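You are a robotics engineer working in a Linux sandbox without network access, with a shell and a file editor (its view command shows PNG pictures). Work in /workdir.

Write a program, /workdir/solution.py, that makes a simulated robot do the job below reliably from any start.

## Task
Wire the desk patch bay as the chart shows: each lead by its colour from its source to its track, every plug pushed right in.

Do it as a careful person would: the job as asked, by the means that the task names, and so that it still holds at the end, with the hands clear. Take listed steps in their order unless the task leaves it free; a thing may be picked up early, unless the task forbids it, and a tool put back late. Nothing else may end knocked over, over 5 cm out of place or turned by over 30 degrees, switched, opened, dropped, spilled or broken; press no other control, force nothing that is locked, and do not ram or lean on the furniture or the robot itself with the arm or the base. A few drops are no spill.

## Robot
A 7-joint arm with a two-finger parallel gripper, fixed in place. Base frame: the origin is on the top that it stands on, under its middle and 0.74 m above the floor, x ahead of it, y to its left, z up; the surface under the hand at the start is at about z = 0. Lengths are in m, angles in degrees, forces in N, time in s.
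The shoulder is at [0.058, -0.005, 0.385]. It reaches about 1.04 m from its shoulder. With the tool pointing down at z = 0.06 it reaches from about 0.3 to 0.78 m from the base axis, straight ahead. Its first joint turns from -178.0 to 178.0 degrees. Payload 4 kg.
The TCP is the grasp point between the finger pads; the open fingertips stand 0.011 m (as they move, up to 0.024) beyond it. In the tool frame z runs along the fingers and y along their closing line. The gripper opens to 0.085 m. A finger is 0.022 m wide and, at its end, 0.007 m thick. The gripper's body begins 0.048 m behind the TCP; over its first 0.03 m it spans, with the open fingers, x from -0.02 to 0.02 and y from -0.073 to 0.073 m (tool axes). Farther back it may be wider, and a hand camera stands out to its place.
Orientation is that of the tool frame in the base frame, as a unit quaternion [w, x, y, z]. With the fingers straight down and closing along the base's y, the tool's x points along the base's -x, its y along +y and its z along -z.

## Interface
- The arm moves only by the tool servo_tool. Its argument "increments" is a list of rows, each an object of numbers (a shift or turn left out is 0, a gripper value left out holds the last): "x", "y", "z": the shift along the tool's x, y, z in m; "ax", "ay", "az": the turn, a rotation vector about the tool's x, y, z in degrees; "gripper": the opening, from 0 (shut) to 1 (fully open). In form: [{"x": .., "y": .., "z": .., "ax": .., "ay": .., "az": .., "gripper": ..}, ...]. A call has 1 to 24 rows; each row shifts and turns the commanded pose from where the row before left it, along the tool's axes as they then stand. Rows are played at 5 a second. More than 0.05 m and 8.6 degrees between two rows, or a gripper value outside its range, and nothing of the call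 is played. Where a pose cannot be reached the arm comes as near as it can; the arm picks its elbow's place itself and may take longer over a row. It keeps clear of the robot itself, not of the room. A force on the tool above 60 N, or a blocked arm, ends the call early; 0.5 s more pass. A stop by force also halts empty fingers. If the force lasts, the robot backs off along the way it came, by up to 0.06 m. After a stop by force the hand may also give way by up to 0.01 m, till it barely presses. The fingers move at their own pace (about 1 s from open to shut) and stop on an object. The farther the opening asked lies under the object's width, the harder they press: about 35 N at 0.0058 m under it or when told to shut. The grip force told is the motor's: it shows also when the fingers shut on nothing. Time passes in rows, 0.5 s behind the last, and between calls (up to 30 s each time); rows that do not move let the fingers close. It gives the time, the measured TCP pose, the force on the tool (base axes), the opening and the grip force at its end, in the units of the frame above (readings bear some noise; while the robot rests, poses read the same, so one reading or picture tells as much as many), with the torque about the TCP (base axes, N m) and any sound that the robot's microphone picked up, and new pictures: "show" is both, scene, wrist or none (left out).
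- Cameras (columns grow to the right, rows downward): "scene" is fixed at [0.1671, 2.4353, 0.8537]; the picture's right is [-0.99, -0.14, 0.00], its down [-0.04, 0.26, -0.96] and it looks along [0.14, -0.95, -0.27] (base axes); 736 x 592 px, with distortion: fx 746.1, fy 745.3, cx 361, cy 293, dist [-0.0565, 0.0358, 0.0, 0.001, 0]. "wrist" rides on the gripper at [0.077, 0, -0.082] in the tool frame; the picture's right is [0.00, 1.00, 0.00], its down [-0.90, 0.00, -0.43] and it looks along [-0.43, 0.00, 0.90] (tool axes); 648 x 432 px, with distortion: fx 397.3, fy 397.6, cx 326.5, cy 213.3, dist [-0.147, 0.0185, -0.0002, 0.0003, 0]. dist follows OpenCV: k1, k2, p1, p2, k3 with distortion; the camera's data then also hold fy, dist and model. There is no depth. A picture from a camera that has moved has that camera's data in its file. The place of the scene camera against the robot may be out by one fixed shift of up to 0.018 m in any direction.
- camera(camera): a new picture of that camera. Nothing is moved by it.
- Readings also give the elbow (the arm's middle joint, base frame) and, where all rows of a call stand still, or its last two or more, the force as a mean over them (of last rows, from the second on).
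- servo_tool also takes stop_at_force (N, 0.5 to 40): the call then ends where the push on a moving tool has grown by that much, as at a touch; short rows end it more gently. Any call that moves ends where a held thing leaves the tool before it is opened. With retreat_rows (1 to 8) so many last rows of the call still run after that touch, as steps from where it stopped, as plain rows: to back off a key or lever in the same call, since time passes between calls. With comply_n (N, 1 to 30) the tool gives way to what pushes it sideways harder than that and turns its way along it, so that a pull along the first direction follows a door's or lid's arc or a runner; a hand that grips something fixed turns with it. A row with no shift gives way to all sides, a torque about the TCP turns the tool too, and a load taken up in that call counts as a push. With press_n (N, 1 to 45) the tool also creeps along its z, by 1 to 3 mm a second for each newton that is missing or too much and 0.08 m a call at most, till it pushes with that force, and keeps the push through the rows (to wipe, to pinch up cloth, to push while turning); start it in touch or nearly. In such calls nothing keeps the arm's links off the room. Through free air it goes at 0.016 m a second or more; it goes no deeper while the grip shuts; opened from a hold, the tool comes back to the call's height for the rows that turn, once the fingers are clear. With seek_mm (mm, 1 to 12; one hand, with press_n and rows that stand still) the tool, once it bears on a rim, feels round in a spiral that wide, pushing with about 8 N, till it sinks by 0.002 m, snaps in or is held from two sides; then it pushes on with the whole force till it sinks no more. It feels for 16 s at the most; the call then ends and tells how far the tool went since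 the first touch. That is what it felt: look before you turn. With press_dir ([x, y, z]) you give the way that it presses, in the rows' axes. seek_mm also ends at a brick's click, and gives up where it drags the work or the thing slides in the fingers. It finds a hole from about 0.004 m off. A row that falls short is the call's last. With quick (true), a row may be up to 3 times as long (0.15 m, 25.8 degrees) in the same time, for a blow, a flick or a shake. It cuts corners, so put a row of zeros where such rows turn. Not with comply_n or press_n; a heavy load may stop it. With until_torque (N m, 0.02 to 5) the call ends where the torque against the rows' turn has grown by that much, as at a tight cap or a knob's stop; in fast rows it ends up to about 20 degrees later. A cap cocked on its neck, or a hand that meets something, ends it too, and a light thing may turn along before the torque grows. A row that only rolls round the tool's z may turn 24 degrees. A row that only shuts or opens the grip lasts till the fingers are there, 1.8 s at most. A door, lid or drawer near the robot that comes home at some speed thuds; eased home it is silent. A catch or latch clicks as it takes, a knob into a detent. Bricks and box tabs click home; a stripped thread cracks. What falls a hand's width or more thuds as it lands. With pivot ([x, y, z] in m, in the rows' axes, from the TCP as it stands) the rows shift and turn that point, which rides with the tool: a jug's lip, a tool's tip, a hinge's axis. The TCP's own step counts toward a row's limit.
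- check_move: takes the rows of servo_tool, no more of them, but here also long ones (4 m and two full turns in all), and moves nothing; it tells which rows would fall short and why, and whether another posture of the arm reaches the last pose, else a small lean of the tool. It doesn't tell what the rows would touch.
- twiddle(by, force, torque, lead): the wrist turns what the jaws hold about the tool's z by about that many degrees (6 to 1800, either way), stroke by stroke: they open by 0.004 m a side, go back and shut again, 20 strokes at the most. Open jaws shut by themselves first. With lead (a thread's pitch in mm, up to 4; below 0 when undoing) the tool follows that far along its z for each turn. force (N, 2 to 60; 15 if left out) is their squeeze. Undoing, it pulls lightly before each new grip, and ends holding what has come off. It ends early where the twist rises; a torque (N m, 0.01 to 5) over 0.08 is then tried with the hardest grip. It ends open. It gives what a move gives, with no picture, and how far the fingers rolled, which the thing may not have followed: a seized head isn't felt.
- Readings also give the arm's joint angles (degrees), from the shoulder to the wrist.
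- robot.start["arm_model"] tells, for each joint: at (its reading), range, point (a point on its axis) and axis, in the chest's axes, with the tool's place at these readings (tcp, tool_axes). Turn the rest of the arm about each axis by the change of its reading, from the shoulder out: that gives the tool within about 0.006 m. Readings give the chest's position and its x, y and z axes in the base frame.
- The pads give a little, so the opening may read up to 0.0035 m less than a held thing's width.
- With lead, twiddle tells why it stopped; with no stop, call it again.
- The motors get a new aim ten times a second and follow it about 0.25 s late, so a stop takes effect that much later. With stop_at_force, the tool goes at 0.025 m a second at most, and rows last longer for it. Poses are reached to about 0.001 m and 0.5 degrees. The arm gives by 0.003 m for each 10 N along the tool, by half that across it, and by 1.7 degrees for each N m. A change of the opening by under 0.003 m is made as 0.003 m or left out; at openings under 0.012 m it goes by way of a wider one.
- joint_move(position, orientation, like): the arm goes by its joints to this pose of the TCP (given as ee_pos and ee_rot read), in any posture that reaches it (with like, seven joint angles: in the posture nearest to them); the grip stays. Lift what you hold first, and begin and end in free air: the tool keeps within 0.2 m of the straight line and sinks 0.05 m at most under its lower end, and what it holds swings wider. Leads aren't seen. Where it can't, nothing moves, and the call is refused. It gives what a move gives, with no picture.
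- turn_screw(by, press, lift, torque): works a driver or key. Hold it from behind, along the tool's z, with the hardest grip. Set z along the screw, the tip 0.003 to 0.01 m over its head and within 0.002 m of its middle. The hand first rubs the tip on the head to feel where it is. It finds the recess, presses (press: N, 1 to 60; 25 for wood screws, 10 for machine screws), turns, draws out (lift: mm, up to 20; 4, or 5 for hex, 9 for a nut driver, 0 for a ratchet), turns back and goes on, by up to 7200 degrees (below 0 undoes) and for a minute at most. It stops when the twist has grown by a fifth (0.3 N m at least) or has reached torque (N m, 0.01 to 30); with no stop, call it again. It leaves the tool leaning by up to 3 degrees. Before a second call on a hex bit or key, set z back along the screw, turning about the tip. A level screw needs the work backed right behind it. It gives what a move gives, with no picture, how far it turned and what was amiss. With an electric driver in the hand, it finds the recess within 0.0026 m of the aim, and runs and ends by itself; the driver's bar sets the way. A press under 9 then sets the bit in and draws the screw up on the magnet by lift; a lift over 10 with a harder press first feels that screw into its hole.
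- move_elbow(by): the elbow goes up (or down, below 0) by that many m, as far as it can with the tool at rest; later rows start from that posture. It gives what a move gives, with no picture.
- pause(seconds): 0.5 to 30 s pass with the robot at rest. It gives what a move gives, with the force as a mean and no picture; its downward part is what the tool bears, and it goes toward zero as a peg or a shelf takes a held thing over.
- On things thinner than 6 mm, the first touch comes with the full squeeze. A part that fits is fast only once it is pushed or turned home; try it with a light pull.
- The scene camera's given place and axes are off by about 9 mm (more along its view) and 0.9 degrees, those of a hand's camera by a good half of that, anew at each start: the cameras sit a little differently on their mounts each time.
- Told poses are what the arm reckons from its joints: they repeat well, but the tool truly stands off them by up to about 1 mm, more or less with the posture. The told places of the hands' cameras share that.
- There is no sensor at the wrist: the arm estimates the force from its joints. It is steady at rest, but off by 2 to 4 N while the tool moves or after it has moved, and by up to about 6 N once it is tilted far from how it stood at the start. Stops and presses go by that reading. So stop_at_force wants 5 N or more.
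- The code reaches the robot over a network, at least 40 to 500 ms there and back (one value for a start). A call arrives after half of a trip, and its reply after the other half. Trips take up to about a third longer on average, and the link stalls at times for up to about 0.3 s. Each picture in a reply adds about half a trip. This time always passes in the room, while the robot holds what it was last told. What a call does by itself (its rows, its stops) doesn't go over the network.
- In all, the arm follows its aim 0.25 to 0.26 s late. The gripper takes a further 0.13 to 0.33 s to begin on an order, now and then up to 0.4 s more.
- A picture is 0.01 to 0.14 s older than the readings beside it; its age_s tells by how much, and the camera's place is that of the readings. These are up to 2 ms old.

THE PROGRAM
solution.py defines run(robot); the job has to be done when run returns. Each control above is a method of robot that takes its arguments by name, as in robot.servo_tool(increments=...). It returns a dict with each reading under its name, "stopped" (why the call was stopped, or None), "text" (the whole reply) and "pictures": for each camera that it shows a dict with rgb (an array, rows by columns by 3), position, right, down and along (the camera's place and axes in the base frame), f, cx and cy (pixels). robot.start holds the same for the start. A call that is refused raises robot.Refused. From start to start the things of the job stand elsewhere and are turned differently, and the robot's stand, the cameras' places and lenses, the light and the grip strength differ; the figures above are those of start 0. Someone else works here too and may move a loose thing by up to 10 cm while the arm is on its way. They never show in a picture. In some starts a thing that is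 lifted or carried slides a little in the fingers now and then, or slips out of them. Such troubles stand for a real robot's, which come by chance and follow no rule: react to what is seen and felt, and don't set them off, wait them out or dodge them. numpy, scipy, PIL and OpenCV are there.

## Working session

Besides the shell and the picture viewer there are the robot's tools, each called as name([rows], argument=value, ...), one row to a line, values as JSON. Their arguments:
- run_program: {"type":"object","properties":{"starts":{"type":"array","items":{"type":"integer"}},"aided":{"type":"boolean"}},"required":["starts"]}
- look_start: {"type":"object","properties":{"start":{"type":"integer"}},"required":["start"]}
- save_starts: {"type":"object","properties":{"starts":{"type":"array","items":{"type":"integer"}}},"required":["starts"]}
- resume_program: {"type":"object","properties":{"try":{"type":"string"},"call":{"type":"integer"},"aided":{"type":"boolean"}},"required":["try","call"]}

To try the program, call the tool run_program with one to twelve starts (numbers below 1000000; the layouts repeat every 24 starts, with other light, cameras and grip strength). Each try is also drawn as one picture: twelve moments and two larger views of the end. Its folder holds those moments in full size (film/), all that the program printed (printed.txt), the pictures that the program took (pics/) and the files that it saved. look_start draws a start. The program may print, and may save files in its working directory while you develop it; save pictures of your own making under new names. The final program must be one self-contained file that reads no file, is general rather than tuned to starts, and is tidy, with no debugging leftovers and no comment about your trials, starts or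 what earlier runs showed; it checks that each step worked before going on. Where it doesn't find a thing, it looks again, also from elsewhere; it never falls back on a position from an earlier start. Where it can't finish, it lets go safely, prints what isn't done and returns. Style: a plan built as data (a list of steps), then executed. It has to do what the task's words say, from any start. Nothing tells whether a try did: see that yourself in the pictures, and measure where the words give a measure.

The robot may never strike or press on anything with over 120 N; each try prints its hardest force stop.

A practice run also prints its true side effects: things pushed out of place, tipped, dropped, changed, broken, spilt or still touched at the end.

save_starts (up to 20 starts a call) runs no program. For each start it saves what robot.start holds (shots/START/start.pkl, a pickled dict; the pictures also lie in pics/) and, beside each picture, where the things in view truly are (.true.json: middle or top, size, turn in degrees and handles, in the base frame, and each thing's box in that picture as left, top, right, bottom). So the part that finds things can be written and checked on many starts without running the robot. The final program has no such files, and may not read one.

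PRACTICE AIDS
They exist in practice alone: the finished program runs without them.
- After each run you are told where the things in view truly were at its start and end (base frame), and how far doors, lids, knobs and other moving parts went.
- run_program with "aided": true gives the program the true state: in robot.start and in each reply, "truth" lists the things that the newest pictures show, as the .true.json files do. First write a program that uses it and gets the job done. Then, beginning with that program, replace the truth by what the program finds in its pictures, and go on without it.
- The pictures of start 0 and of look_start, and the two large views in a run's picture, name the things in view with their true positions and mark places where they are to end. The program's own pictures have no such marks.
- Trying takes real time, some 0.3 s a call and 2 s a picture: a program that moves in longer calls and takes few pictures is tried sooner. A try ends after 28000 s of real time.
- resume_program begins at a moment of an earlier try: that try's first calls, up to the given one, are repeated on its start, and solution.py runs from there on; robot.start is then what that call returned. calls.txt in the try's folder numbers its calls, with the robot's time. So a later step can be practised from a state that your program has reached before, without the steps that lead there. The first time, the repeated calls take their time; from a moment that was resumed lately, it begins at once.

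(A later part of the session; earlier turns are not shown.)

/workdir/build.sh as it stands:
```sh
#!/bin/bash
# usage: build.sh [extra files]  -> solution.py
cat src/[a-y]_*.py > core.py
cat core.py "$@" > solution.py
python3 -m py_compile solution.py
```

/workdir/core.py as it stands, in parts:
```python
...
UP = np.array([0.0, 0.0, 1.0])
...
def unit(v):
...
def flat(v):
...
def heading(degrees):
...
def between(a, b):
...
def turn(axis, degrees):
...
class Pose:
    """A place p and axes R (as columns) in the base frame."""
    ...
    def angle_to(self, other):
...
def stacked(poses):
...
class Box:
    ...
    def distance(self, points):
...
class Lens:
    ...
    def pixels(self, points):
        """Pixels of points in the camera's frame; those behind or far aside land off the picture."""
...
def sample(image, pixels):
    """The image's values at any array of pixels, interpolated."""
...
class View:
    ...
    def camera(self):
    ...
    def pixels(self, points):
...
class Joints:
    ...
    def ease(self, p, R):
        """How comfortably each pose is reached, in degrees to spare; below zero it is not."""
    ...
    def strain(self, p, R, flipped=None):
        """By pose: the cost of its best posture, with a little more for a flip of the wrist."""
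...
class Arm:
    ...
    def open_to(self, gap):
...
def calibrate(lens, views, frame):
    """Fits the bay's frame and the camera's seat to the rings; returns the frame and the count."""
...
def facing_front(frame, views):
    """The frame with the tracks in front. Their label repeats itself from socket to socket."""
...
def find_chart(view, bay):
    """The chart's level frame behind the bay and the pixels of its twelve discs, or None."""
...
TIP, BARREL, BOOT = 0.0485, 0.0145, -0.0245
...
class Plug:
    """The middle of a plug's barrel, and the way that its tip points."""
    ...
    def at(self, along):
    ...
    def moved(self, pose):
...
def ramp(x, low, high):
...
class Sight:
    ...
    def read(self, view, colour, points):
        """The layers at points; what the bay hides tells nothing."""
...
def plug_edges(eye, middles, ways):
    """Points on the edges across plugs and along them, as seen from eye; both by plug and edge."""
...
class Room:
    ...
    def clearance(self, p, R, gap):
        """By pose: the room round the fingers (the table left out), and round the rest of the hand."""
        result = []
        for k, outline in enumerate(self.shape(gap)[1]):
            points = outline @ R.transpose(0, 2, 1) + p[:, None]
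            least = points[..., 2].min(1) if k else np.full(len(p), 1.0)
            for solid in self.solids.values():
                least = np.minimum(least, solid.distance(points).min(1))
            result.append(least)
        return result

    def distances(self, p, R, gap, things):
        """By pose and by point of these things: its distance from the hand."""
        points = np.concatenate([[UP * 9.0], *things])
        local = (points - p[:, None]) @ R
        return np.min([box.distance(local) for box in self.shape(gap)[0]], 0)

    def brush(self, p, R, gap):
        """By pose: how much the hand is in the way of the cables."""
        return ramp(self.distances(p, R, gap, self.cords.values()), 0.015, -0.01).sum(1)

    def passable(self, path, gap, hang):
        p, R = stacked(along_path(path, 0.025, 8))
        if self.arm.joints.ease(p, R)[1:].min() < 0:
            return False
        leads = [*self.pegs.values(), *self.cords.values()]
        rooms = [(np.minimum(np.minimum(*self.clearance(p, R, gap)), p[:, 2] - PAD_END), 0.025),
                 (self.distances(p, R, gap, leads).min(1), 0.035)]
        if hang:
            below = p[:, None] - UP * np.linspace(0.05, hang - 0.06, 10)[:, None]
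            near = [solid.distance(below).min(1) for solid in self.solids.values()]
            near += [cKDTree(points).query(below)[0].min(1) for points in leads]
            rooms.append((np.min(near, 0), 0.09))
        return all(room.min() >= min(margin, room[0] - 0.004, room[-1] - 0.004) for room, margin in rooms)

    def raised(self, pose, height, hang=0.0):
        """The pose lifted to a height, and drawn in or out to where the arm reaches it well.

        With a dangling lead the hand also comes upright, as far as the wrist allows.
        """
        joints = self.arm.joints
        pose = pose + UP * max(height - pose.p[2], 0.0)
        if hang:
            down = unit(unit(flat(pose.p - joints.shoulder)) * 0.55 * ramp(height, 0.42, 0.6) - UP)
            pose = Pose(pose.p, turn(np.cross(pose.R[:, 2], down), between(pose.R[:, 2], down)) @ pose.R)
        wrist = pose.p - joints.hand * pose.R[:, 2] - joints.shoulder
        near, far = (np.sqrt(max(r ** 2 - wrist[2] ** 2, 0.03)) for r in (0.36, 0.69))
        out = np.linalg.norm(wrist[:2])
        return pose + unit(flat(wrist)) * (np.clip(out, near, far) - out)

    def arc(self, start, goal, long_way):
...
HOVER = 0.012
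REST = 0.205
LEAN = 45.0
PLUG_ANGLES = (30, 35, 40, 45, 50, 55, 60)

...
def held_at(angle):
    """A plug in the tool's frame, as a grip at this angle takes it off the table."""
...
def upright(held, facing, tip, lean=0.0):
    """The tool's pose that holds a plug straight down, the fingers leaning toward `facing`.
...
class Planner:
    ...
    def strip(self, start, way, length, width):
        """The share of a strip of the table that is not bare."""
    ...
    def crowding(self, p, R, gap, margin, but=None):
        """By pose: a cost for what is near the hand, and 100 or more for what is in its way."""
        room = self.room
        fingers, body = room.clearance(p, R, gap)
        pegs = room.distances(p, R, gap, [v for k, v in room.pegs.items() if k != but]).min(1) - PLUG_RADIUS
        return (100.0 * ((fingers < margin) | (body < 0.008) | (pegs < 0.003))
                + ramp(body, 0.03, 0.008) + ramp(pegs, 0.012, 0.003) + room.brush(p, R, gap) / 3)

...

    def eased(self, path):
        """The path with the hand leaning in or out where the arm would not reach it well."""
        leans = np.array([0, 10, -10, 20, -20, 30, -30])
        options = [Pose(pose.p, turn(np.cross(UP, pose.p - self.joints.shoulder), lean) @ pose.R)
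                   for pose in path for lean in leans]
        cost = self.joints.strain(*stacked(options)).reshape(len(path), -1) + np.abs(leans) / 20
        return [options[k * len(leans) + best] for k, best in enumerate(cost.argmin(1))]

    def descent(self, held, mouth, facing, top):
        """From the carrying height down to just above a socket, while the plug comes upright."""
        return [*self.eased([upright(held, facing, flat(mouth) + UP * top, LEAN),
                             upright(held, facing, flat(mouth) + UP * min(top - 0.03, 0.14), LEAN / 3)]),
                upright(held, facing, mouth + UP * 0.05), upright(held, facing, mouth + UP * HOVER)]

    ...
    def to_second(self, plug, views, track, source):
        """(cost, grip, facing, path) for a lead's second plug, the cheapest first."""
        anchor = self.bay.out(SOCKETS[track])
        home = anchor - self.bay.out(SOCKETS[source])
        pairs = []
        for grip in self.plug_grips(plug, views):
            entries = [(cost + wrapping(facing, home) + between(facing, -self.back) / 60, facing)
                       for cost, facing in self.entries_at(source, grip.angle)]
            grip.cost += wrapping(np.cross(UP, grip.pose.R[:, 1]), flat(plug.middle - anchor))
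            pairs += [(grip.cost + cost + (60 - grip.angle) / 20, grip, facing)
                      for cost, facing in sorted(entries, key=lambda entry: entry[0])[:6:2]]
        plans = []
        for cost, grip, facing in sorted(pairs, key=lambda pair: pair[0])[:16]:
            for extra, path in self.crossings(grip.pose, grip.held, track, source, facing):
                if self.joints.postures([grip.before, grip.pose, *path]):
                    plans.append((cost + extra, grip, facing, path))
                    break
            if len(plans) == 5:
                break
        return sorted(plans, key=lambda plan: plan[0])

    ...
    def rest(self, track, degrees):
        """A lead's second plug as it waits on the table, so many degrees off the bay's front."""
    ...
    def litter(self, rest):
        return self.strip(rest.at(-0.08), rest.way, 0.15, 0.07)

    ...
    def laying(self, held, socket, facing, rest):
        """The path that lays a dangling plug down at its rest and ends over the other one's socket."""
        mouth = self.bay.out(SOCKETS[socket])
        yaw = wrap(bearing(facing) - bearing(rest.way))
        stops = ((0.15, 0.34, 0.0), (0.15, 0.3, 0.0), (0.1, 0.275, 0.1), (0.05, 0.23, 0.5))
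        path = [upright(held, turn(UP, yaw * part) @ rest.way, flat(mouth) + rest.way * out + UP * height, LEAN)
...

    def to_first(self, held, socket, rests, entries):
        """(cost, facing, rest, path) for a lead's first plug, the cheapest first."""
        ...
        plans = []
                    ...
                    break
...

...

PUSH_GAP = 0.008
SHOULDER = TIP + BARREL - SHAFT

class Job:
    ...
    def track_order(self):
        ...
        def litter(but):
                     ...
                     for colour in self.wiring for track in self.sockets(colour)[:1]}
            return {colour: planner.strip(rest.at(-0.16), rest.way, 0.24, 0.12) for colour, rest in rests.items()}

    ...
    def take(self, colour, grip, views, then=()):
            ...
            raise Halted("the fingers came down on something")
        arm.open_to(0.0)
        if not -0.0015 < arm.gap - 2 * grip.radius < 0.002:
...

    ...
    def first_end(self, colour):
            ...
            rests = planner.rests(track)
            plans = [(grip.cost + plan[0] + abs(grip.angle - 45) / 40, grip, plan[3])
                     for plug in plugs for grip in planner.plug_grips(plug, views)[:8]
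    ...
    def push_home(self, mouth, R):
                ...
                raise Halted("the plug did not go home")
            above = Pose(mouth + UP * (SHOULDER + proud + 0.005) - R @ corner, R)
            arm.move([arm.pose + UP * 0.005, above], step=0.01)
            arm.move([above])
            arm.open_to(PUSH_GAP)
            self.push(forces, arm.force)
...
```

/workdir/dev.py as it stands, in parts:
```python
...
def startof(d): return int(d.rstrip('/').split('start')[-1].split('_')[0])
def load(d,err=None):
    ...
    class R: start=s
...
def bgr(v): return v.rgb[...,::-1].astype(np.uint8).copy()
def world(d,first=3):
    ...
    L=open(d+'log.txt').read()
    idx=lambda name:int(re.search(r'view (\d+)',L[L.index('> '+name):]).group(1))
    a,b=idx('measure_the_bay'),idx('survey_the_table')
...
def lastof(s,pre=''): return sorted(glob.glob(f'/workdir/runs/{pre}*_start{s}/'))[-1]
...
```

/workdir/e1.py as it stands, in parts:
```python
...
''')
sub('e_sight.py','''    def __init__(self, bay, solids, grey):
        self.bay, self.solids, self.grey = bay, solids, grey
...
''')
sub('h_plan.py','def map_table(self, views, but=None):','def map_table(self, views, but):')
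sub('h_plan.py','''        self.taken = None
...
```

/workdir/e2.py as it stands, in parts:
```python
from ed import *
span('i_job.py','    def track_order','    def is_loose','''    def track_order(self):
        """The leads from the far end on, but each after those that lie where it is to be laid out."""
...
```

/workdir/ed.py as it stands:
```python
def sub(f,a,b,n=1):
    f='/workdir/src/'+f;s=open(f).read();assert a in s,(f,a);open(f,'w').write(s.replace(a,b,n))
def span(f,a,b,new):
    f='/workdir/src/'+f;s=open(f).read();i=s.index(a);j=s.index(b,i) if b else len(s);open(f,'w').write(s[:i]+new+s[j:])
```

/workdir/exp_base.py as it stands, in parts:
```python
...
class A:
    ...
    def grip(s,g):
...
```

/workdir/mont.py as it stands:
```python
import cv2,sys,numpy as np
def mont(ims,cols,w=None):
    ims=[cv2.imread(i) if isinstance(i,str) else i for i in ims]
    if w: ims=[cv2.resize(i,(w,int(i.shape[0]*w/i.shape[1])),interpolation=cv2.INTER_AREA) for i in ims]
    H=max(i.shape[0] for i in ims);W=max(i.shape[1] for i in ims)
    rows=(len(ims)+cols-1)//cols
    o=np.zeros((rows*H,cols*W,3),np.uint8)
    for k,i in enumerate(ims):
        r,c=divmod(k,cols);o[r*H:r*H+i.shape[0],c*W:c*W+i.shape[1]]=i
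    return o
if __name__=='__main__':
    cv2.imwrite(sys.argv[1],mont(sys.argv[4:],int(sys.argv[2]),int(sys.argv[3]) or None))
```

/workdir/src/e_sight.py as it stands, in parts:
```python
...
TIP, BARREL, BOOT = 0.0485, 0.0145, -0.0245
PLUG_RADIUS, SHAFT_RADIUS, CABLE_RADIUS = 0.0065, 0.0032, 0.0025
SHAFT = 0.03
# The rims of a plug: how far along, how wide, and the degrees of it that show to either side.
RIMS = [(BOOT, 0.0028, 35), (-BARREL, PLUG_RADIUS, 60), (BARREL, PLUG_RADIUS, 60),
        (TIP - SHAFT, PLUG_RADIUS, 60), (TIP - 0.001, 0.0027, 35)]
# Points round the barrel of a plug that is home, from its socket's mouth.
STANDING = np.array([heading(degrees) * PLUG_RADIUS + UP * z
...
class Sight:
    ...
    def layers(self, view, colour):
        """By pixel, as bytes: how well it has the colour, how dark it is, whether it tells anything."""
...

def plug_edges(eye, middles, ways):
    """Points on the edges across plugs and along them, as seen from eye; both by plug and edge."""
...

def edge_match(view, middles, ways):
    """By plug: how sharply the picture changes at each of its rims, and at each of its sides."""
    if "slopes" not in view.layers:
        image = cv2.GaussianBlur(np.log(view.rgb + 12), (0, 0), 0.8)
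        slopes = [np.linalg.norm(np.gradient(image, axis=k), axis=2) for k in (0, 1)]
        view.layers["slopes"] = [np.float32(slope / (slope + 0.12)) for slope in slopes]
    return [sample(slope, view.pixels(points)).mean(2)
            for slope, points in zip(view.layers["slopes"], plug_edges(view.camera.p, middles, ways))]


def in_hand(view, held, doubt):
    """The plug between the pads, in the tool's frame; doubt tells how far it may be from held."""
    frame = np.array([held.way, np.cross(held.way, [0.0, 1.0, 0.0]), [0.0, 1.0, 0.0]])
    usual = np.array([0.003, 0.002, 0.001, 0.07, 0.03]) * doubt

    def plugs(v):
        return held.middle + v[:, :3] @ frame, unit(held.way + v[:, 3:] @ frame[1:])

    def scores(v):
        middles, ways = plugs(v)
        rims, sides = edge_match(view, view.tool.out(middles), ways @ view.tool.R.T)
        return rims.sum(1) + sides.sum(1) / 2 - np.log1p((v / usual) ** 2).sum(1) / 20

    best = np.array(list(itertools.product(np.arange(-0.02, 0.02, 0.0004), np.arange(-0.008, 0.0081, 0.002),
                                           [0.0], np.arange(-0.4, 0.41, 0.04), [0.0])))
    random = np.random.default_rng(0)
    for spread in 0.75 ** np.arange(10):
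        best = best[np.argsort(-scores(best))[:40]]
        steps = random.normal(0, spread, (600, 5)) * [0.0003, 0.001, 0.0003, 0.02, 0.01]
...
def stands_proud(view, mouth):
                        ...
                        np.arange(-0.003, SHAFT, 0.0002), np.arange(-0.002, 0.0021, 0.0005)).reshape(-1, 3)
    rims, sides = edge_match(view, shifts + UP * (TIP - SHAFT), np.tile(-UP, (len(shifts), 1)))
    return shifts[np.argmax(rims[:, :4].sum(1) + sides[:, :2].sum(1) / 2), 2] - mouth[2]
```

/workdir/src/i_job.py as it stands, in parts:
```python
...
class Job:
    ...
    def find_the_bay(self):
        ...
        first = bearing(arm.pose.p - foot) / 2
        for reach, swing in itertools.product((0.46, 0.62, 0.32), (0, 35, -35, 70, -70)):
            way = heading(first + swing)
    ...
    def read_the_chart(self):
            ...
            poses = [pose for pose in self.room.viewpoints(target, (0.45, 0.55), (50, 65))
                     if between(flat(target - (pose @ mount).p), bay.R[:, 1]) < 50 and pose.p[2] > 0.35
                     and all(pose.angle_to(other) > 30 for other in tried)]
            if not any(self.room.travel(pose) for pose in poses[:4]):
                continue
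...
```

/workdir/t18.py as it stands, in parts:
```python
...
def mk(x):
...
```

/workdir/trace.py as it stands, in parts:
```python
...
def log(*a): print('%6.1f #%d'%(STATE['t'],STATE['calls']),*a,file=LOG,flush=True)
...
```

```bash
cd /workdir && python3 - <<'E'
from ed import *
# 1: never get stuck
sub('g_room.py','''        if self.arm.joints.ease(p, R)[1:].min() < 0:
            return False
''','''        ease = self.arm.joints.ease(p, R)
        if ease.min() < min(0.0, ease[0] - 2, ease[-1] - 2):
            return False
''')
sub('g_room.py','''    def raised(self''','''    def eased(self, path):
        """The path with the hand leaning in or out where the arm would not reach it well."""
        joints, leans = self.arm.joints, np.arange(-40, 41, 10)
        options = [Pose(pose.p, turn(np.cross(UP, pose.p - joints.shoulder), lean) @ pose.R)
                   for pose in path for lean in leans]
        cost = joints.strain(*stacked(options)).reshape(len(path), -1) + np.abs(leans) / 20
        return [options[k * len(leans) + best] for k, best in enumerate(cost.argmin(1))]

    def raised(self''')
sub('g_room.py','''        return pose + unit(flat(wrist)) * (np.clip(out, near, far) - out)
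''','''        pose = pose + unit(flat(wrist)) * (np.clip(out, near, far) - out)
        return pose if joints.ease(*stacked([pose]))[0] > 2 else self.eased([pose])[0]
''')
span('h_plan.py','    def eased(self','    def descent','')
s=open('src/h_plan.py').read().replace('self.eased','self.room.eased');open('src/h_plan.py','w').write(s)
# 3: forearm
sub('g_room.py','''            result.append(least)
        return result
''','''            result.append(least)
        if "chart" in self.solids:
            joints = self.arm.joints
            wrist = p - joints.hand * R[:, :, 2]
            forearm = wrist + np.multiply.outer((0.0, 0.08, 0.16), unit(joints.shoulder + UP * 0.2 - wrist))
            result[1] = np.minimum(result[1], self.solids["chart"].distance(forearm).min(0) - 0.065)
        return result
''')
# 4: saturate
sub('g_room.py','''        return ramp(self.distances(p, R, gap, self.cords.values()), 0.015, -0.01).sum(1)
''','''        return np.sqrt(ramp(self.distances(p, R, gap, self.cords.values()), 0.015, -0.01).sum(1) + 1) - 1
''')
sub('h_plan.py','room.brush(p, R, gap) / 3','room.brush(p, R, gap)')
sub('h_plan.py','PLUG_ANGLES = (30, 35, 40, 45, 50, 55, 60)','PLUG_ANGLES = (30, 35, 40, 45, 50, 55)')
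sub('h_plan.py','grip.cost + cost + (60 - grip.angle) / 20','grip.cost + cost + abs(grip.angle - 42) / 30')
sub('i_job.py','abs(grip.angle - 45) / 40','abs(grip.angle - 40) / 30')
# 2: laying
sub('h_plan.py','REST = 0.205','REST = 0.24')
span('h_plan.py','        stops = ((0.15, 0.34','    def to_first','''        stops = ((0.26, 0.3, 0.0, LEAN), (0.21, 0.21, 0.0, LEAN), (0.14, 0.135, 0.1, LEAN),
                 (0.07, 0.115, 0.4, LEAN), (0.035, 0.11, 0.8, 25))
        path = [upright(held, turn(UP, yaw * part) @ rest.way, flat(mouth) + rest.way * out + UP * height, lean)
                for out, height, part, lean in stops]
        return self.room.eased(path) + [upright(held, facing, mouth + UP * rise) for rise in (0.045, HOVER)]

''')
sub('h_plan.py','self.strip(rest.at(-0.08), rest.way, 0.15, 0.07)','self.strip(rest.at(-0.1), rest.way, 0.17, 0.07)')
sub('i_job.py','planner.strip(rest.at(-0.16), rest.way, 0.24, 0.12)','planner.strip(rest.at(-0.19), rest.way, 0.26, 0.12)')
# 5: push on the shoulder with the fingers shut on the boot
sub('i_job.py','arm.open_to(PUSH_GAP)','arm.open_to(0.0)')
sub('i_job.py','PUSH_GAP = 0.008\n','')
sub('i_job.py','SHOULDER + proud + 0.005','SHOULDER + proud + 0.003')
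E
cat > t20.py <<'E'
from t18 import *
import core
def pdir(t):
    s=np.sin(np.radians(t['tilt']));return heading(np.float64(t['yaw']-90))*s-UP*np.cos(np.radians(t['tilt']))
def truth(x):
    d,i,c,m,w,t,tp,tR=x[:8]
    p=Plug(m,w).moved(Pose(tp,tR))
    # in-plane solution with the true tilt
    best=None
    a0=np.degrees(np.arctan2(w[0],w[2]))
    angs=a0+np.arange(-15,15,.25);W=np.stack([np.sin(np.radians(angs)),0*angs+w[1],np.cos(np.radians(angs))],1)@tR.T
    if t['tilt']<20: k=np.argmin(between(W,pdir(t)))
    else: k=np.argmin(np.minimum(np.abs(between(W,-UP)-t['tilt']),np.abs(180-between(W,-UP)-t['tilt']))+.05*np.abs(angs-a0))
    way=unit(W[k]@tR);return Plug((np.array(t['centre'])-tp)@tR-way*.012,way)
ang=lambda p:np.degrees(np.arctan2(p.way[0],p.way[2]))
if __name__=='__main__':
  for x in D:
    T=truth(x);p=Plug(x[3],x[4]);first=x[5]['tilt']>30
    print(('\n' if first else '')+'%s %d %s: %.0f/%.0f'%(x[0][14:-1] if first else '',x[1],x[2][0],ang(p),ang(T)),end=' ')
E
./build.sh trace.py; python3 t20.py | paste - - - | column -t -s$'\t'
```

```text
bash: column: command not found
```

```bash
cd /workdir && python3 t20.py | paste - - -
```

```text
	0 32 y: 63/62  33 y: 64/64 	0 44 b: 39/40  45 b: 50/44  46 b: 48/57 
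0 74 r: 37/36  75 r: 44/42  76 r: 43/47 	0 95 g: 54/55  96 g: 56/56 	0 152 y: 55/54  153 y: 56/54 
0 168 g: 62/59  169 g: 70/60  170 g: 73/60 	0 180 b: 60/58  181 b: 61/59  182 b: 62/60 	1 17 y: 58/58  18 y: 59/60 
1 37 w: 50/47  38 w: 49/47 	2 26 y: 53/51  27 y: 53/55 	2 47 w: 45/44  48 w: 45/43 
2 59 g: 52/52  60 g: 54/53 	2 84 r: 57/56  85 r: 65/56  86 r: 64/66 	2 106 b: 51/48  107 b: 57/46  108 b: 58/54 
4 17 o: 61/62  18 o: 65/64  19 o: 64/66 	4 30 y: 64/63  31 y: 67/65 	4 42 b: 51/52  43 b: 59/55  44 b: 58/61 
4 56 r: 66/65 	4 70 r: 52/50  71 r: 57/53  72 r: 56/61 	4 92 g: 52/50  93 g: 53/51 
4 105 w: 52/51  106 w: 53/56  107 w: 66/64  108 w: 67/68 	5 25 o: 37/35  26 o: 42/37  27 o: 43/49 	5 37 y: 46/44  38 y: 51/51  39 y: 52/51 
5 50 b: 52/51  51 b: 52/53 	5 70 r: 50/51  71 r: 55/54  72 r: 57/58 	5 92 g: 59/58  93 g: 63/62  94 g: 64/64 
5 106 w: 48/47  107 w: 48/49 	7 20 r: 52/53  21 r: 54/54 	7 41 o: 43/43  42 o: 51/44  43 o: 53/58  44 o: 30/30  45 o: 38/31  46 o: 40/45 
7 58 y: 53/52  59 y: 57/54  60 y: 58/62  61 y: 57/59  62 y: 58/57 	7 73 b: 54/49  74 b: 53/62  75 b: 41/56  76 b: 42/44 	7 96 g: 51/49  97 g: 50/50 
7 109 w: 73/70 	7 115 w: 47/44  116 w: 47/44 	7 140 y: 58/56  141 y: 58/57 
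```

```bash
cd /workdir && cat > t21.py <<'E'
from t20 import *
ims=[]
sel=[('0',45),('0',76),('0',169),('2',85),('2',107),('7',42),('5',26),('7',59),('0',33),('4',31),('0',44),('2',84)]
for x in D:
    if (x[0][14:-1],x[1]) in sel:
        v=mk(x);p=Plug(x[3],x[4]).moved(v.tool)
        c=np.int32(v.pixels(p.at(.02)))
        im=bgr(v)[c[1]-110:c[1]+130,c[0]-40:c[0]+40]
        im=cv2.resize(im,None,fx=2.6,fy=2.6,interpolation=cv2.INTER_CUBIC)
        im=np.uint8(255*(im/255)**.55)
        q=np.int32((v.pixels(p.at(TIP))-[c[0]-40,c[1]-110])*2.6);cv2.line(im,(0,q[1]),(25,q[1]),(255,0,255),1)
        cv2.putText(im,'%s/%d'%(x[0][14:-1],x[1]),(5,15),0,.5,(0,255,255),1)
        ims.append(cv2.resize(im,(208,624)))
cv2.imwrite('v/a.png',mont(ims,6))
E
python3 t21.py
```

```text
(no output)
```

View /workdir/v/a.png

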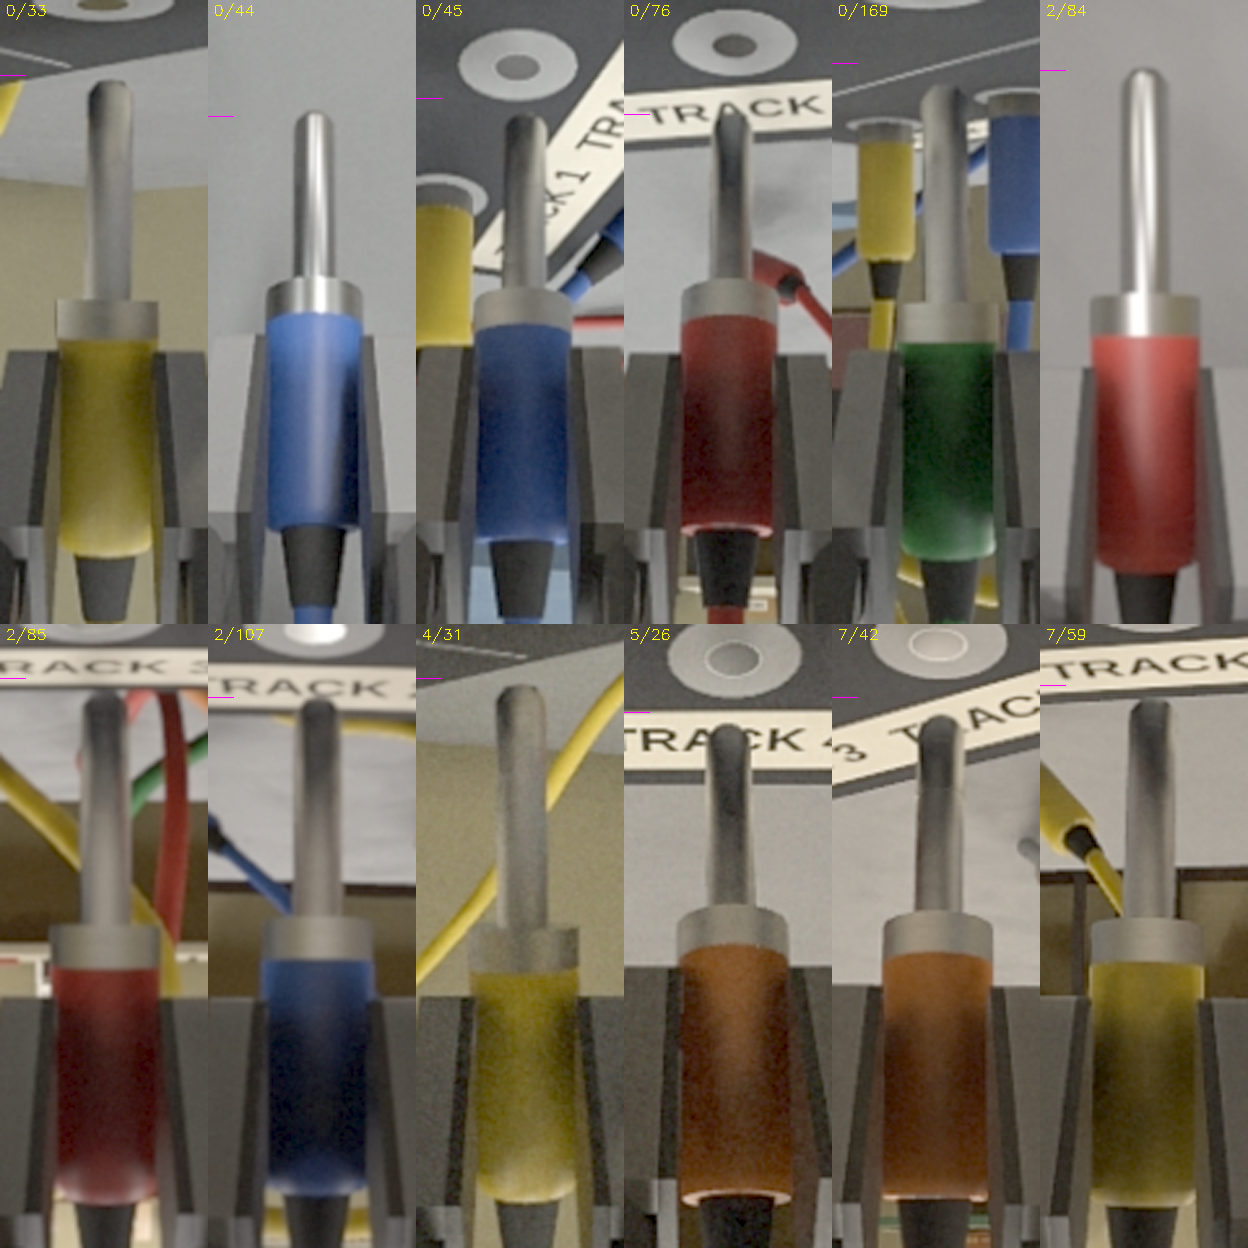

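```bash
cd /workdir && cat > t22.py <<'E'
from t18 import *
import core,sys
ang=lambda w:np.degrees(np.arctan2(w[0],w[2]))
def pdir(t,f=1):
    s=np.sin(np.radians(t['tilt']))*f;return heading(np.float64(t['yaw']-90))*s-UP*np.cos(np.radians(t['tilt']))
def truths(D):
  out=[]
  for x in D:
    d,i,c,m,w,t,tp,tR=x[:8]
    angs=ang(w)+np.arange(-25,25,.25);W=np.stack([np.sin(np.radians(angs)),0*angs+w[1],np.cos(np.radians(angs))],1)@tR.T
    if t['tilt']<30:
        ks=[np.argmin(between(W,pdir(t,f))) for f in (1,-1)]
        ref=.6*ang(out[-1].way)+.4*ang(w)
        k=min(ks,key=lambda k:abs(angs[k]-ref))
    else: k=np.argmin(np.minimum(np.abs(between(W,-UP)-t['tilt']),np.abs(180-between(W,-UP)-t['tilt']))+.05*np.abs(angs-ang(w)))
    way=unit(W[k]@tR);out.append(Plug((np.array(t['centre'])-tp)@tR-way*.012,way))
  return out
T=truths(D);VS=[mk(x) for x in D]
def test(f,name='',show=0):
    E=[];prev=None
    for x,v,t in zip(D,VS,T):
        first=x[5]['tilt']>30
        g=held_at(ang(t.way)-5) if first else prev
        if first: g=Plug(t.middle+[.001,0,.001],g.way)
        prev=p=f(v,g,2.0 if first else .7)
        tip=(p.at(TIP)-t.at(TIP))*1000
        E.append((first,ang(p.way)-ang(t.way),tip@np.cross(t.way,[0,1,0]),tip@t.way))
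        if show and abs(E[-1][1])>show: print(x[0][14:-1],x[1],x[2],np.round(E[-1][1:],1),end=';')
    E=np.array(E)
    for k in (1,0):
        e=E[E[:,0]==k,1:];print(name,'first' if k else 'bay  ','mean',e.mean(0).round(1),'sd',e.std(0).round(1),'max',np.abs(e).max(0).round(1))
    return E
if __name__=='__main__':
    test(in_hand,'old',5)
    def make(wt=1.0,wside=1.0,wbg=0.7,soft=.12,wend=1.0,prior=20,blur=.8):
      def f(view,held,doubt):
        frame = np.array([held.way, np.cross(held.way, [0.0, 1.0, 0.0]), [0.0, 1.0, 0.0]])
        usual = np.array([0.003, 0.002, 0.001, 0.07, 0.03]) * doubt
        image = cv2.GaussianBlur(np.log(view.rgb + 12), (0, 0), blur)
        slopes = [np.linalg.norm(np.gradient(image, axis=k), axis=2) for k in (0, 1)]
        S=[np.float32(s/(s+soft)) for s in slopes]
        def plugs(v): return held.middle + v[:, :3] @ frame, unit(held.way + v[:, 3:] @ frame[1:])
        def scores(v):
            m,w=plugs(v);m=view.tool.out(m);w=w@view.tool.R.T
            rims,sides=[sample(s,view.pixels(p)).mean(2) for s,p in zip(S,plug_edges(view.camera.p,m,w))]
            ac=unit(np.cross(w,m-view.camera.p))
            P=lambda L:view.pixels(m[:,None]+np.array(L)[:,:1]*w[:,None]+np.array(L)[:,1:]*ac[:,None])
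            bg=sample(S[0],P([(TIP-.0005,s*.0048) for s in (1,-1)])).mean(1)
            cor=sample(S[1],P([(TIP-a,s*r) for s in (1,-1) for a,r in ((.0012,.0027),(.0025,.0031))])).mean(1)
            return rims[:,:4].sum(1)+wt*(rims[:,4]-wbg*bg)+wend*cor+sides.sum(1)/2*wside-np.log1p((v/usual)**2).sum(1)/prior
        best = np.array(list(itertools.product(np.arange(-0.02, 0.02, 0.0004), np.arange(-0.008, 0.0081, 0.002),[0.0], np.arange(-0.4, 0.41, 0.04), [0.0])))
        random = np.random.default_rng(0)
        for spread in 0.75 ** np.arange(10):
            best = best[np.argsort(-scores(best))[:40]]
            steps = random.normal(0, spread, (600, 5)) * [0.0003, 0.001, 0.0003, 0.02, 0.01]
            best = np.concatenate([best, np.repeat(best, 15, 0) + steps])
        best = best[[scores(best).argmax()]]
        return Plug(*(part[0] for part in plugs(best)), scores(best)[0])
      return f
    for kw in ({},dict(wt=0,wend=0),dict(wt=.5,wend=.5),dict(wt=.5,wend=.5,wside=2),dict(wt=.5,wend=.5,soft=.25),dict(wt=.6,wend=0,wbg=1)):
        test(make(**kw),str(kw),5)
E
time python3 t22.py
```

```text
0 45 blue [ 6.8 -5.2  0.4];0 169 green [ 6.  -9.1  0.1];0 170 green [ 12.9 -14.4  -0.2];2 85 red [ 8.7 -8.5 -0.9];5 26 orange [ 5.  -2.8 -0.3];5 27 orange [ 7.6 -4.1 -0.2];7 42 orange [ 6.8 -4.8 -0.7];7 45 orange [ 6.5 -1.5  0.8];7 46 orange [ 9.7 -3.6  0.4];7 60 yellow [ 6.4 -5.7 -0.6];7 73 blue [-13.9  13.1  -1.7];7 74 blue [ 8.8 -5.9 -0.9];old first mean [ 0.6 -0.  -0.4] sd [2.7 2.5 0.9] max [13.9 13.1  1.9]
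old bay   mean [ 2.7 -1.7 -0.3] sd [2.9 2.9 0.5] max [12.9 14.4  1.2]
0 170 green [ 7.7 -5.1 -0.5];4 106 white [ 13.6 -10.8   6.7];7 73 blue [-13.8  13.4  -1.6];{} first mean [ 0.4  0.3 -0.4] sd [2.6 2.4 0.8] max [13.8 13.4  1.8]
{} bay   mean [ 1.2 -0.2 -0. ] sd [2.7 2.6 1.9] max [13.6 10.8 10.9]
0 46 blue [ 6.2 -3.2  0.5];0 169 green [ 5.5 -5.4 -0.8];0 170 green [ 9.7 -7.7 -0.5];2 48 white [ 6.  -3.5 -1.2];2 85 red [ 6.8 -5.3 -0.9];2 108 blue [ 6.8 -4.8 -0.5];5 26 orange [ 6.  -3.7 -0.4];5 27 orange [ 7.2 -3.6 -0.1];7 43 orange [ 5.6 -3.2  0.2];7 44 orange [ 7.8 -2.5  1.2];7 45 orange [ 7.3 -1.5  0.8];7 46 orange [ 7.6 -2.2  0.5];7 74 blue [ 5.9 -3.5 -0.7];7 75 blue [ 8.3 -4.6 -0.9];7 76 blue [ 7.6 -3.9 -0.7];{'wt': 0, 'wend': 0} first mean [ 2.  -1.  -0.3] sd [1.5 1.8 0.9] max [4.9 6.7 1.8]
{'wt': 0, 'wend': 0} bay   mean [ 2.6 -0.9 -0.5] sd [3.2 3.1 0.6] max [9.7 7.7 1.7]
0 170 green [ 9.9 -6.9 -0.8];2 85 red [ 5.5 -2.8 -1.2];{'wt': 0.5, 'wend': 0.5} first mean [ 0.8 -0.1 -0.3] sd [1.  0.9 0.8] max [2.9 2.2 1.8]
{'wt': 0.5, 'wend': 0.5} bay   mean [ 1.1  0.1 -0.4] sd [2.2 1.9 0.5] max [9.9 6.9 1.3]
0 170 green [ 8.2 -5.3 -0.5];2 85 red [ 5.8 -3.1 -1.2];7 73 blue [-14.3  25.3  -3.1];7 74 blue [-9.8 22.  -2.4];7 75 blue [-6.3 19.6 -1.2];7 76 blue [-5.4 19.1 -0.9];{'wt': 0.5, 'wend': 0.5, 'wside': 2} first mean [ 0.3  0.6 -0.4] sd [2.7 4.4 0.9] max [14.3 25.3  3.1]
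{'wt': 0.5, 'wend': 0.5, 'wside': 2} bay   mean [ 0.5  1.2 -0.5] sd [2.9 5.  0.6] max [ 9.8 22.   2.4]
0 170 green [ 7.5 -3.4 -0.9];2 85 red [ 5.7 -2.4 -1.2];2 108 blue [ 5.6 -1.3 -0.9];4 71 red [ 5.2 -3.7 -1.4];{'wt': 0.5, 'wend': 0.5, 'soft': 0.25} first mean [ 0.2  0.3 -0.3] sd [1.  1.1 0.8] max [2.8 4.1 1.7]
{'wt': 0.5, 'wend': 0.5, 'soft': 0.25} bay   mean [ 0.7  0.8 -0.5] sd [2.6 2.6 0.6] max [7.5 9.3 2.1]
0 45 blue [ 5.8 -4.3  0.4];0 76 red [ 5.9 -2.2  0. ];0 169 green [  6.7 -10.3   0.2];0 170 green [ 12.7 -14.4  -0.2];5 27 orange [ 7.8 -4.5 -0.2];7 42 orange [ 7.5 -5.5 -0.8];7 43 orange [ 7.2 -4.9 -0. ];7 76 blue [10.5 -6.4 -1. ];{'wt': 0.6, 'wend': 0, 'wbg': 1} first mean [ 1.1 -0.4 -0.3] sd [1.  1.  0.8] max [3.1 2.6 1.9]
{'wt': 0.6, 'wend': 0, 'wbg': 1} bay   mean [ 2.3 -1.1 -0.4] sd [3.1 3.2 0.5] max [12.7 14.4  1.2]
real	1m55.315s
user	1m43.042s
sys	0m13.565s
```

```bash
cd /workdir && python3 - <<'E'
from ed import *
span('e_sight.py','def plug_edges','def in_hand','''def edge_match(view, middles, ways):
    """By plug: how sharply the picture changes at the edges of its barrel, and of its shaft.

    The plugs stand upright in the picture. An edge that runs on beside the tip is not the tip's.
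    """
    if "slopes" not in view.layers:
        image = cv2.GaussianBlur(np.log(view.rgb + 12), (0, 0), 0.8)
        slopes = [np.linalg.norm(np.gradient(image, axis=k), axis=2) for k in (0, 1)]
        view.layers["slopes"] = [np.float32(slope / (slope + 0.14)) for slope in slopes]
    level, steep = view.layers["slopes"]
    across = unit(np.cross(ways, middles - view.camera.p))
    frames = np.stack([ways, across, np.cross(ways, across)], 1)

    def sharp(slope, along, radius, degrees=(-90.0, 90.0)):
        spots = [(a, radius * np.sin(d), radius * np.cos(d))
                 for a, d in itertools.product(np.atleast_1d(along), np.radians(degrees))]
        return sample(slope, view.pixels(middles[:, None] + np.array(spots) @ frames)).mean(1)

    arc = np.linspace(-1, 1, 7)
    barrel = (sharp(level, BOOT, 0.0028, 35 * arc)
              + 3 * sharp(level, (-BARREL, BARREL, TIP - SHAFT), PLUG_RADIUS, 60 * arc)
              + sharp(steep, np.linspace(0.009, 0.018, 7), PLUG_RADIUS))
    tip = (sharp(level, TIP - 0.001, 0.0027, 35 * arc) - 0.7 * sharp(level, TIP - 0.0005, 0.0048)
           + (sharp(steep, TIP - 0.0012, 0.0027) + sharp(steep, TIP - 0.0025, 0.0031)) / 2)
    return barrel, sharp(steep, np.linspace(0.022, 0.044, 7), SHAFT_RADIUS) + tip / 2


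''')
sub('e_sight.py','''        rims, sides = edge_match(view, view.tool.out(middles), ways @ view.tool.R.T)
        return rims.sum(1) + sides.sum(1) / 2 - np.log1p((v / usual) ** 2).sum(1) / 20
''','''        match = sum(edge_match(view, view.tool.out(middles), ways @ view.tool.R.T))
        return match - np.log1p((v / usual) ** 2).sum(1) / 20
''')
span('e_sight.py','    rims, sides = edge_match(view, shifts',None,'''    match = edge_match(view, shifts + UP * (TIP - SHAFT), np.tile(-UP, (len(shifts), 1)))[0]
    return shifts[match.argmax(), 2] - mouth[2]
''')
span('e_sight.py','# The rims of a plug','# Points round','')
E
./build.sh trace.py; python3 -c "
from t22 import *
test(in_hand,'new',5)"
cat > t23.py <<'E'
from dev import *
import sys
# chart finding margins
for d in sorted(glob.glob('runs/019_*/')+glob.glob('runs/022_*/')):
    arm,V=load(d);import re
    L=open(d+'log.txt').read()
    a=int(re.search(r'view (\d+)',L[L.index('> measure_the_bay'):]).group(1))
    k=int(re.search(r'view (\d+)',L[L.index('> read_the_chart'):]).group(1))
    fr=[f for f in map(find_bay,V[:a]) if f][0]
    fr=facing_front(calibrate(arm.lens,V[:k+1],fr)[0],V[:k+1])
    print(d,k,a,[bool(find_chart(v,fr)) for v in V[k+1:a]])
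    if startof(d) in (0,10) and '022' in d: cv2.imwrite('v/c%d.png'%startof(d),bgr(V[k+1]))
E
python3 t23.py; python3 -c "
from dev import *
cv2.imwrite('v/a.png',mont([cv2.imread('v/c0.png'),cv2.imread('v/c10.png')],2))"
```

```text
0 170 green [ 8.9 -5.4 -0.8];2 85 red [ 6.1 -3.2 -1.2];new first mean [ 0.8 -0.2 -0.3] sd [0.9 0.9 0.8] max [2.9 2.  1.8]
new bay   mean [ 1.1  0.1 -0.4] sd [2.2 1.9 0.5] max [8.9 5.5 1.3]
runs/019_start0/ 1 5 [False, False, True]
runs/019_start1/ 1 3 [True]
runs/019_start10/ 1 3 [True]
runs/019_start11/ 1 3 [True]
runs/019_start2/ 1 4 [False, True]
runs/019_start3/ 1 4 [False, True]
runs/019_start4/ 1 3 [True]
runs/019_start5/ 1 3 [True]
runs/019_start6/ 1 3 [True]
runs/019_start7/ 4 6 [True]
runs/019_start8/ 11 13 [True]
runs/019_start9/ 1 3 [True]
runs/022_start0/ 1 4 [False, True]
runs/022_start1/ 1 3 [True]
runs/022_start10/ 1 3 [True]
runs/022_start2/ 1 4 [False, True]
runs/022_start4/ 1 3 [True]
runs/022_start5/ 1 3 [True]
runs/022_start7/ 4 6 [True]
runs/022_start8/ 11 13 [True]
```

View /workdir/v/a.png

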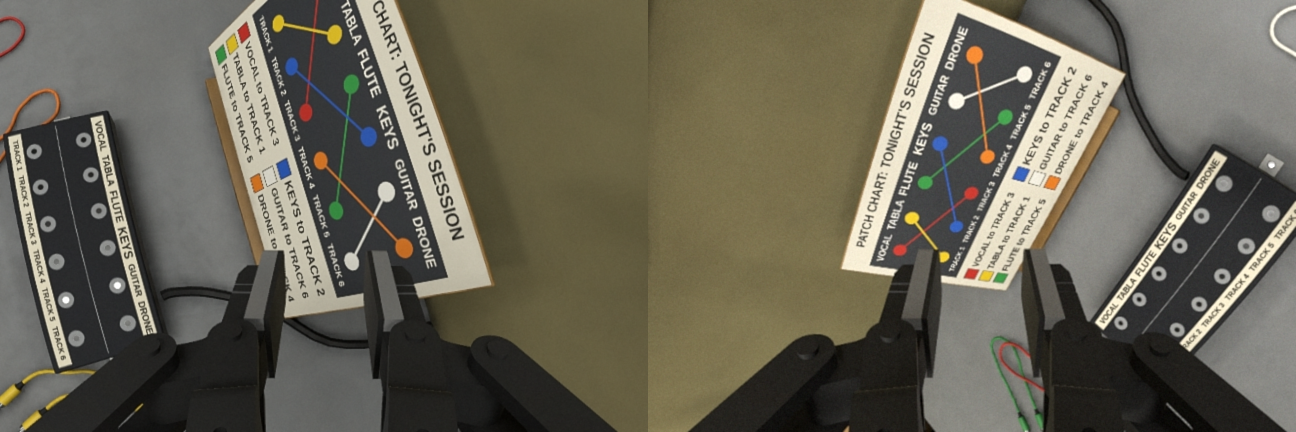

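```bash
cd /workdir && for s in 0 1 2 3 4 5 6 7 8 9 10 11; do grep " bay " runs/019_start$s/log.txt | cut -c1-75; done; python3 - <<'E'
from dev import *
ims=[]
for s,idx in ((8,(0,1,5,6,10)),(7,(0,))):
    arm,V=load(lastof(s,'019'))
    for i in idx: ims.append(cv2.resize(bgr(V[i]),None,fx=.6,fy=.6))
for s in (11,23,8):
    im=cv2.imread('shots/%d/pics/000_scene.png'%s) if os.path.exists('shots/%d/pics/000_scene.png'%s) else None
    if im is None: print(os.listdir('shots/%d/pics'%s));continue
    ims.append(cv2.resize(im[180:420,200:560],(389,259),interpolation=cv2.INTER_CUBIC))
cv2.imwrite('v/a.png',mont(ims,3))
E
```

```text
  55.0 #37 bay [ 0.479  -0.2098  0.0457] 179.9328005298357 [ 0.0791  0.0019
  44.2 #28 bay [ 0.5869 -0.1474  0.0452] -44.83925890298375 [ 0.076   0.004
  51.0 #32 bay [ 0.5165 -0.0781  0.0457] -44.54008001407713 [ 0.0783 -0.002
  52.8 #34 bay [ 0.516  -0.0787  0.0458] -44.76188689097545 [ 0.0722 -0.002
  48.9 #29 bay [0.5232 0.084  0.0452] -134.63041052666213 [ 0.0788 -0.002  
  44.8 #29 bay [0.5586 0.1203 0.0452] -135.06018779696527 [ 0.0731 -0.0043 
  66.8 #32 bay [ 0.5301 -0.1608  0.0452] 179.86238562940656 [ 0.0787  0.003
  65.2 #40 bay [0.4868 0.1917 0.0454] -135.1296449907556 [ 0.0733  0.0017 -
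 105.4 #65 bay [0.4877 0.0493 0.0453] -134.72299035879965 [ 0.0744 -0.0062 
  58.5 #32 bay [ 0.516  -0.0786  0.0454] -45.14682256278133 [ 0.0792  0.000
  53.6 #33 bay [0.4711 0.2607 0.0451] -0.20468990879088225 [ 0.0768 -0.0005
  51.5 #31 bay [0.3109 0.1791 0.045 ] -89.88389678229301 [ 0.0796 -0.0047 -
```

View /workdir/v/a.png

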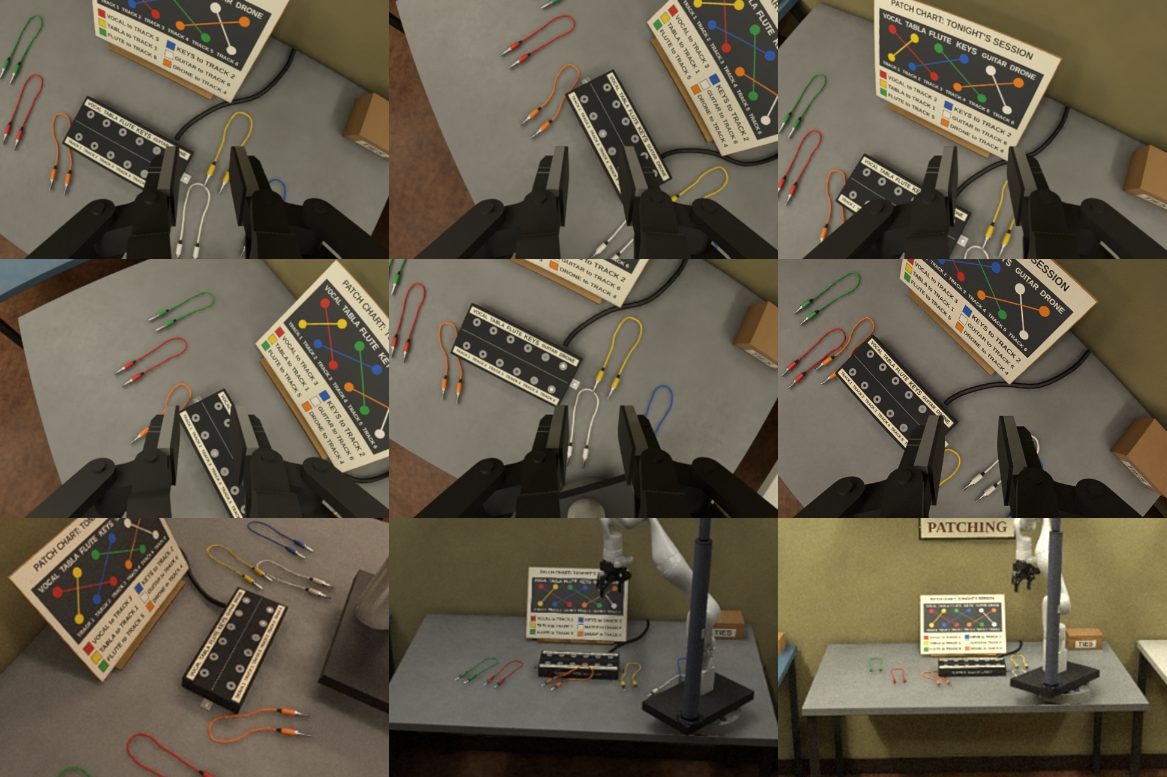

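```bash
cd /workdir && python3 - <<'E'
from ed import *
sub('i_job.py','(0.46, 0.62, 0.32)','(0.33, 0.5, 0.2)')
sub('i_job.py','''                     if between(flat(target - (pose @ mount).p), bay.R[:, 1]) < 50 and pose.p[2] > 0.35
                     and all(pose.angle_to(other) > 30 for other in tried)]''','''                     if between(flat(target - (pose @ mount).p), bay.R[:, 1]) < 50 and pose.p[2] > 0.35
                     and abs(pose.R[:, 1] @ bay.R[:, 0]) > 0.75
                     and all(pose.angle_to(other) > 20 for other in tried)]''')
E
./build.sh trace.py
```

```text
(no output)
```

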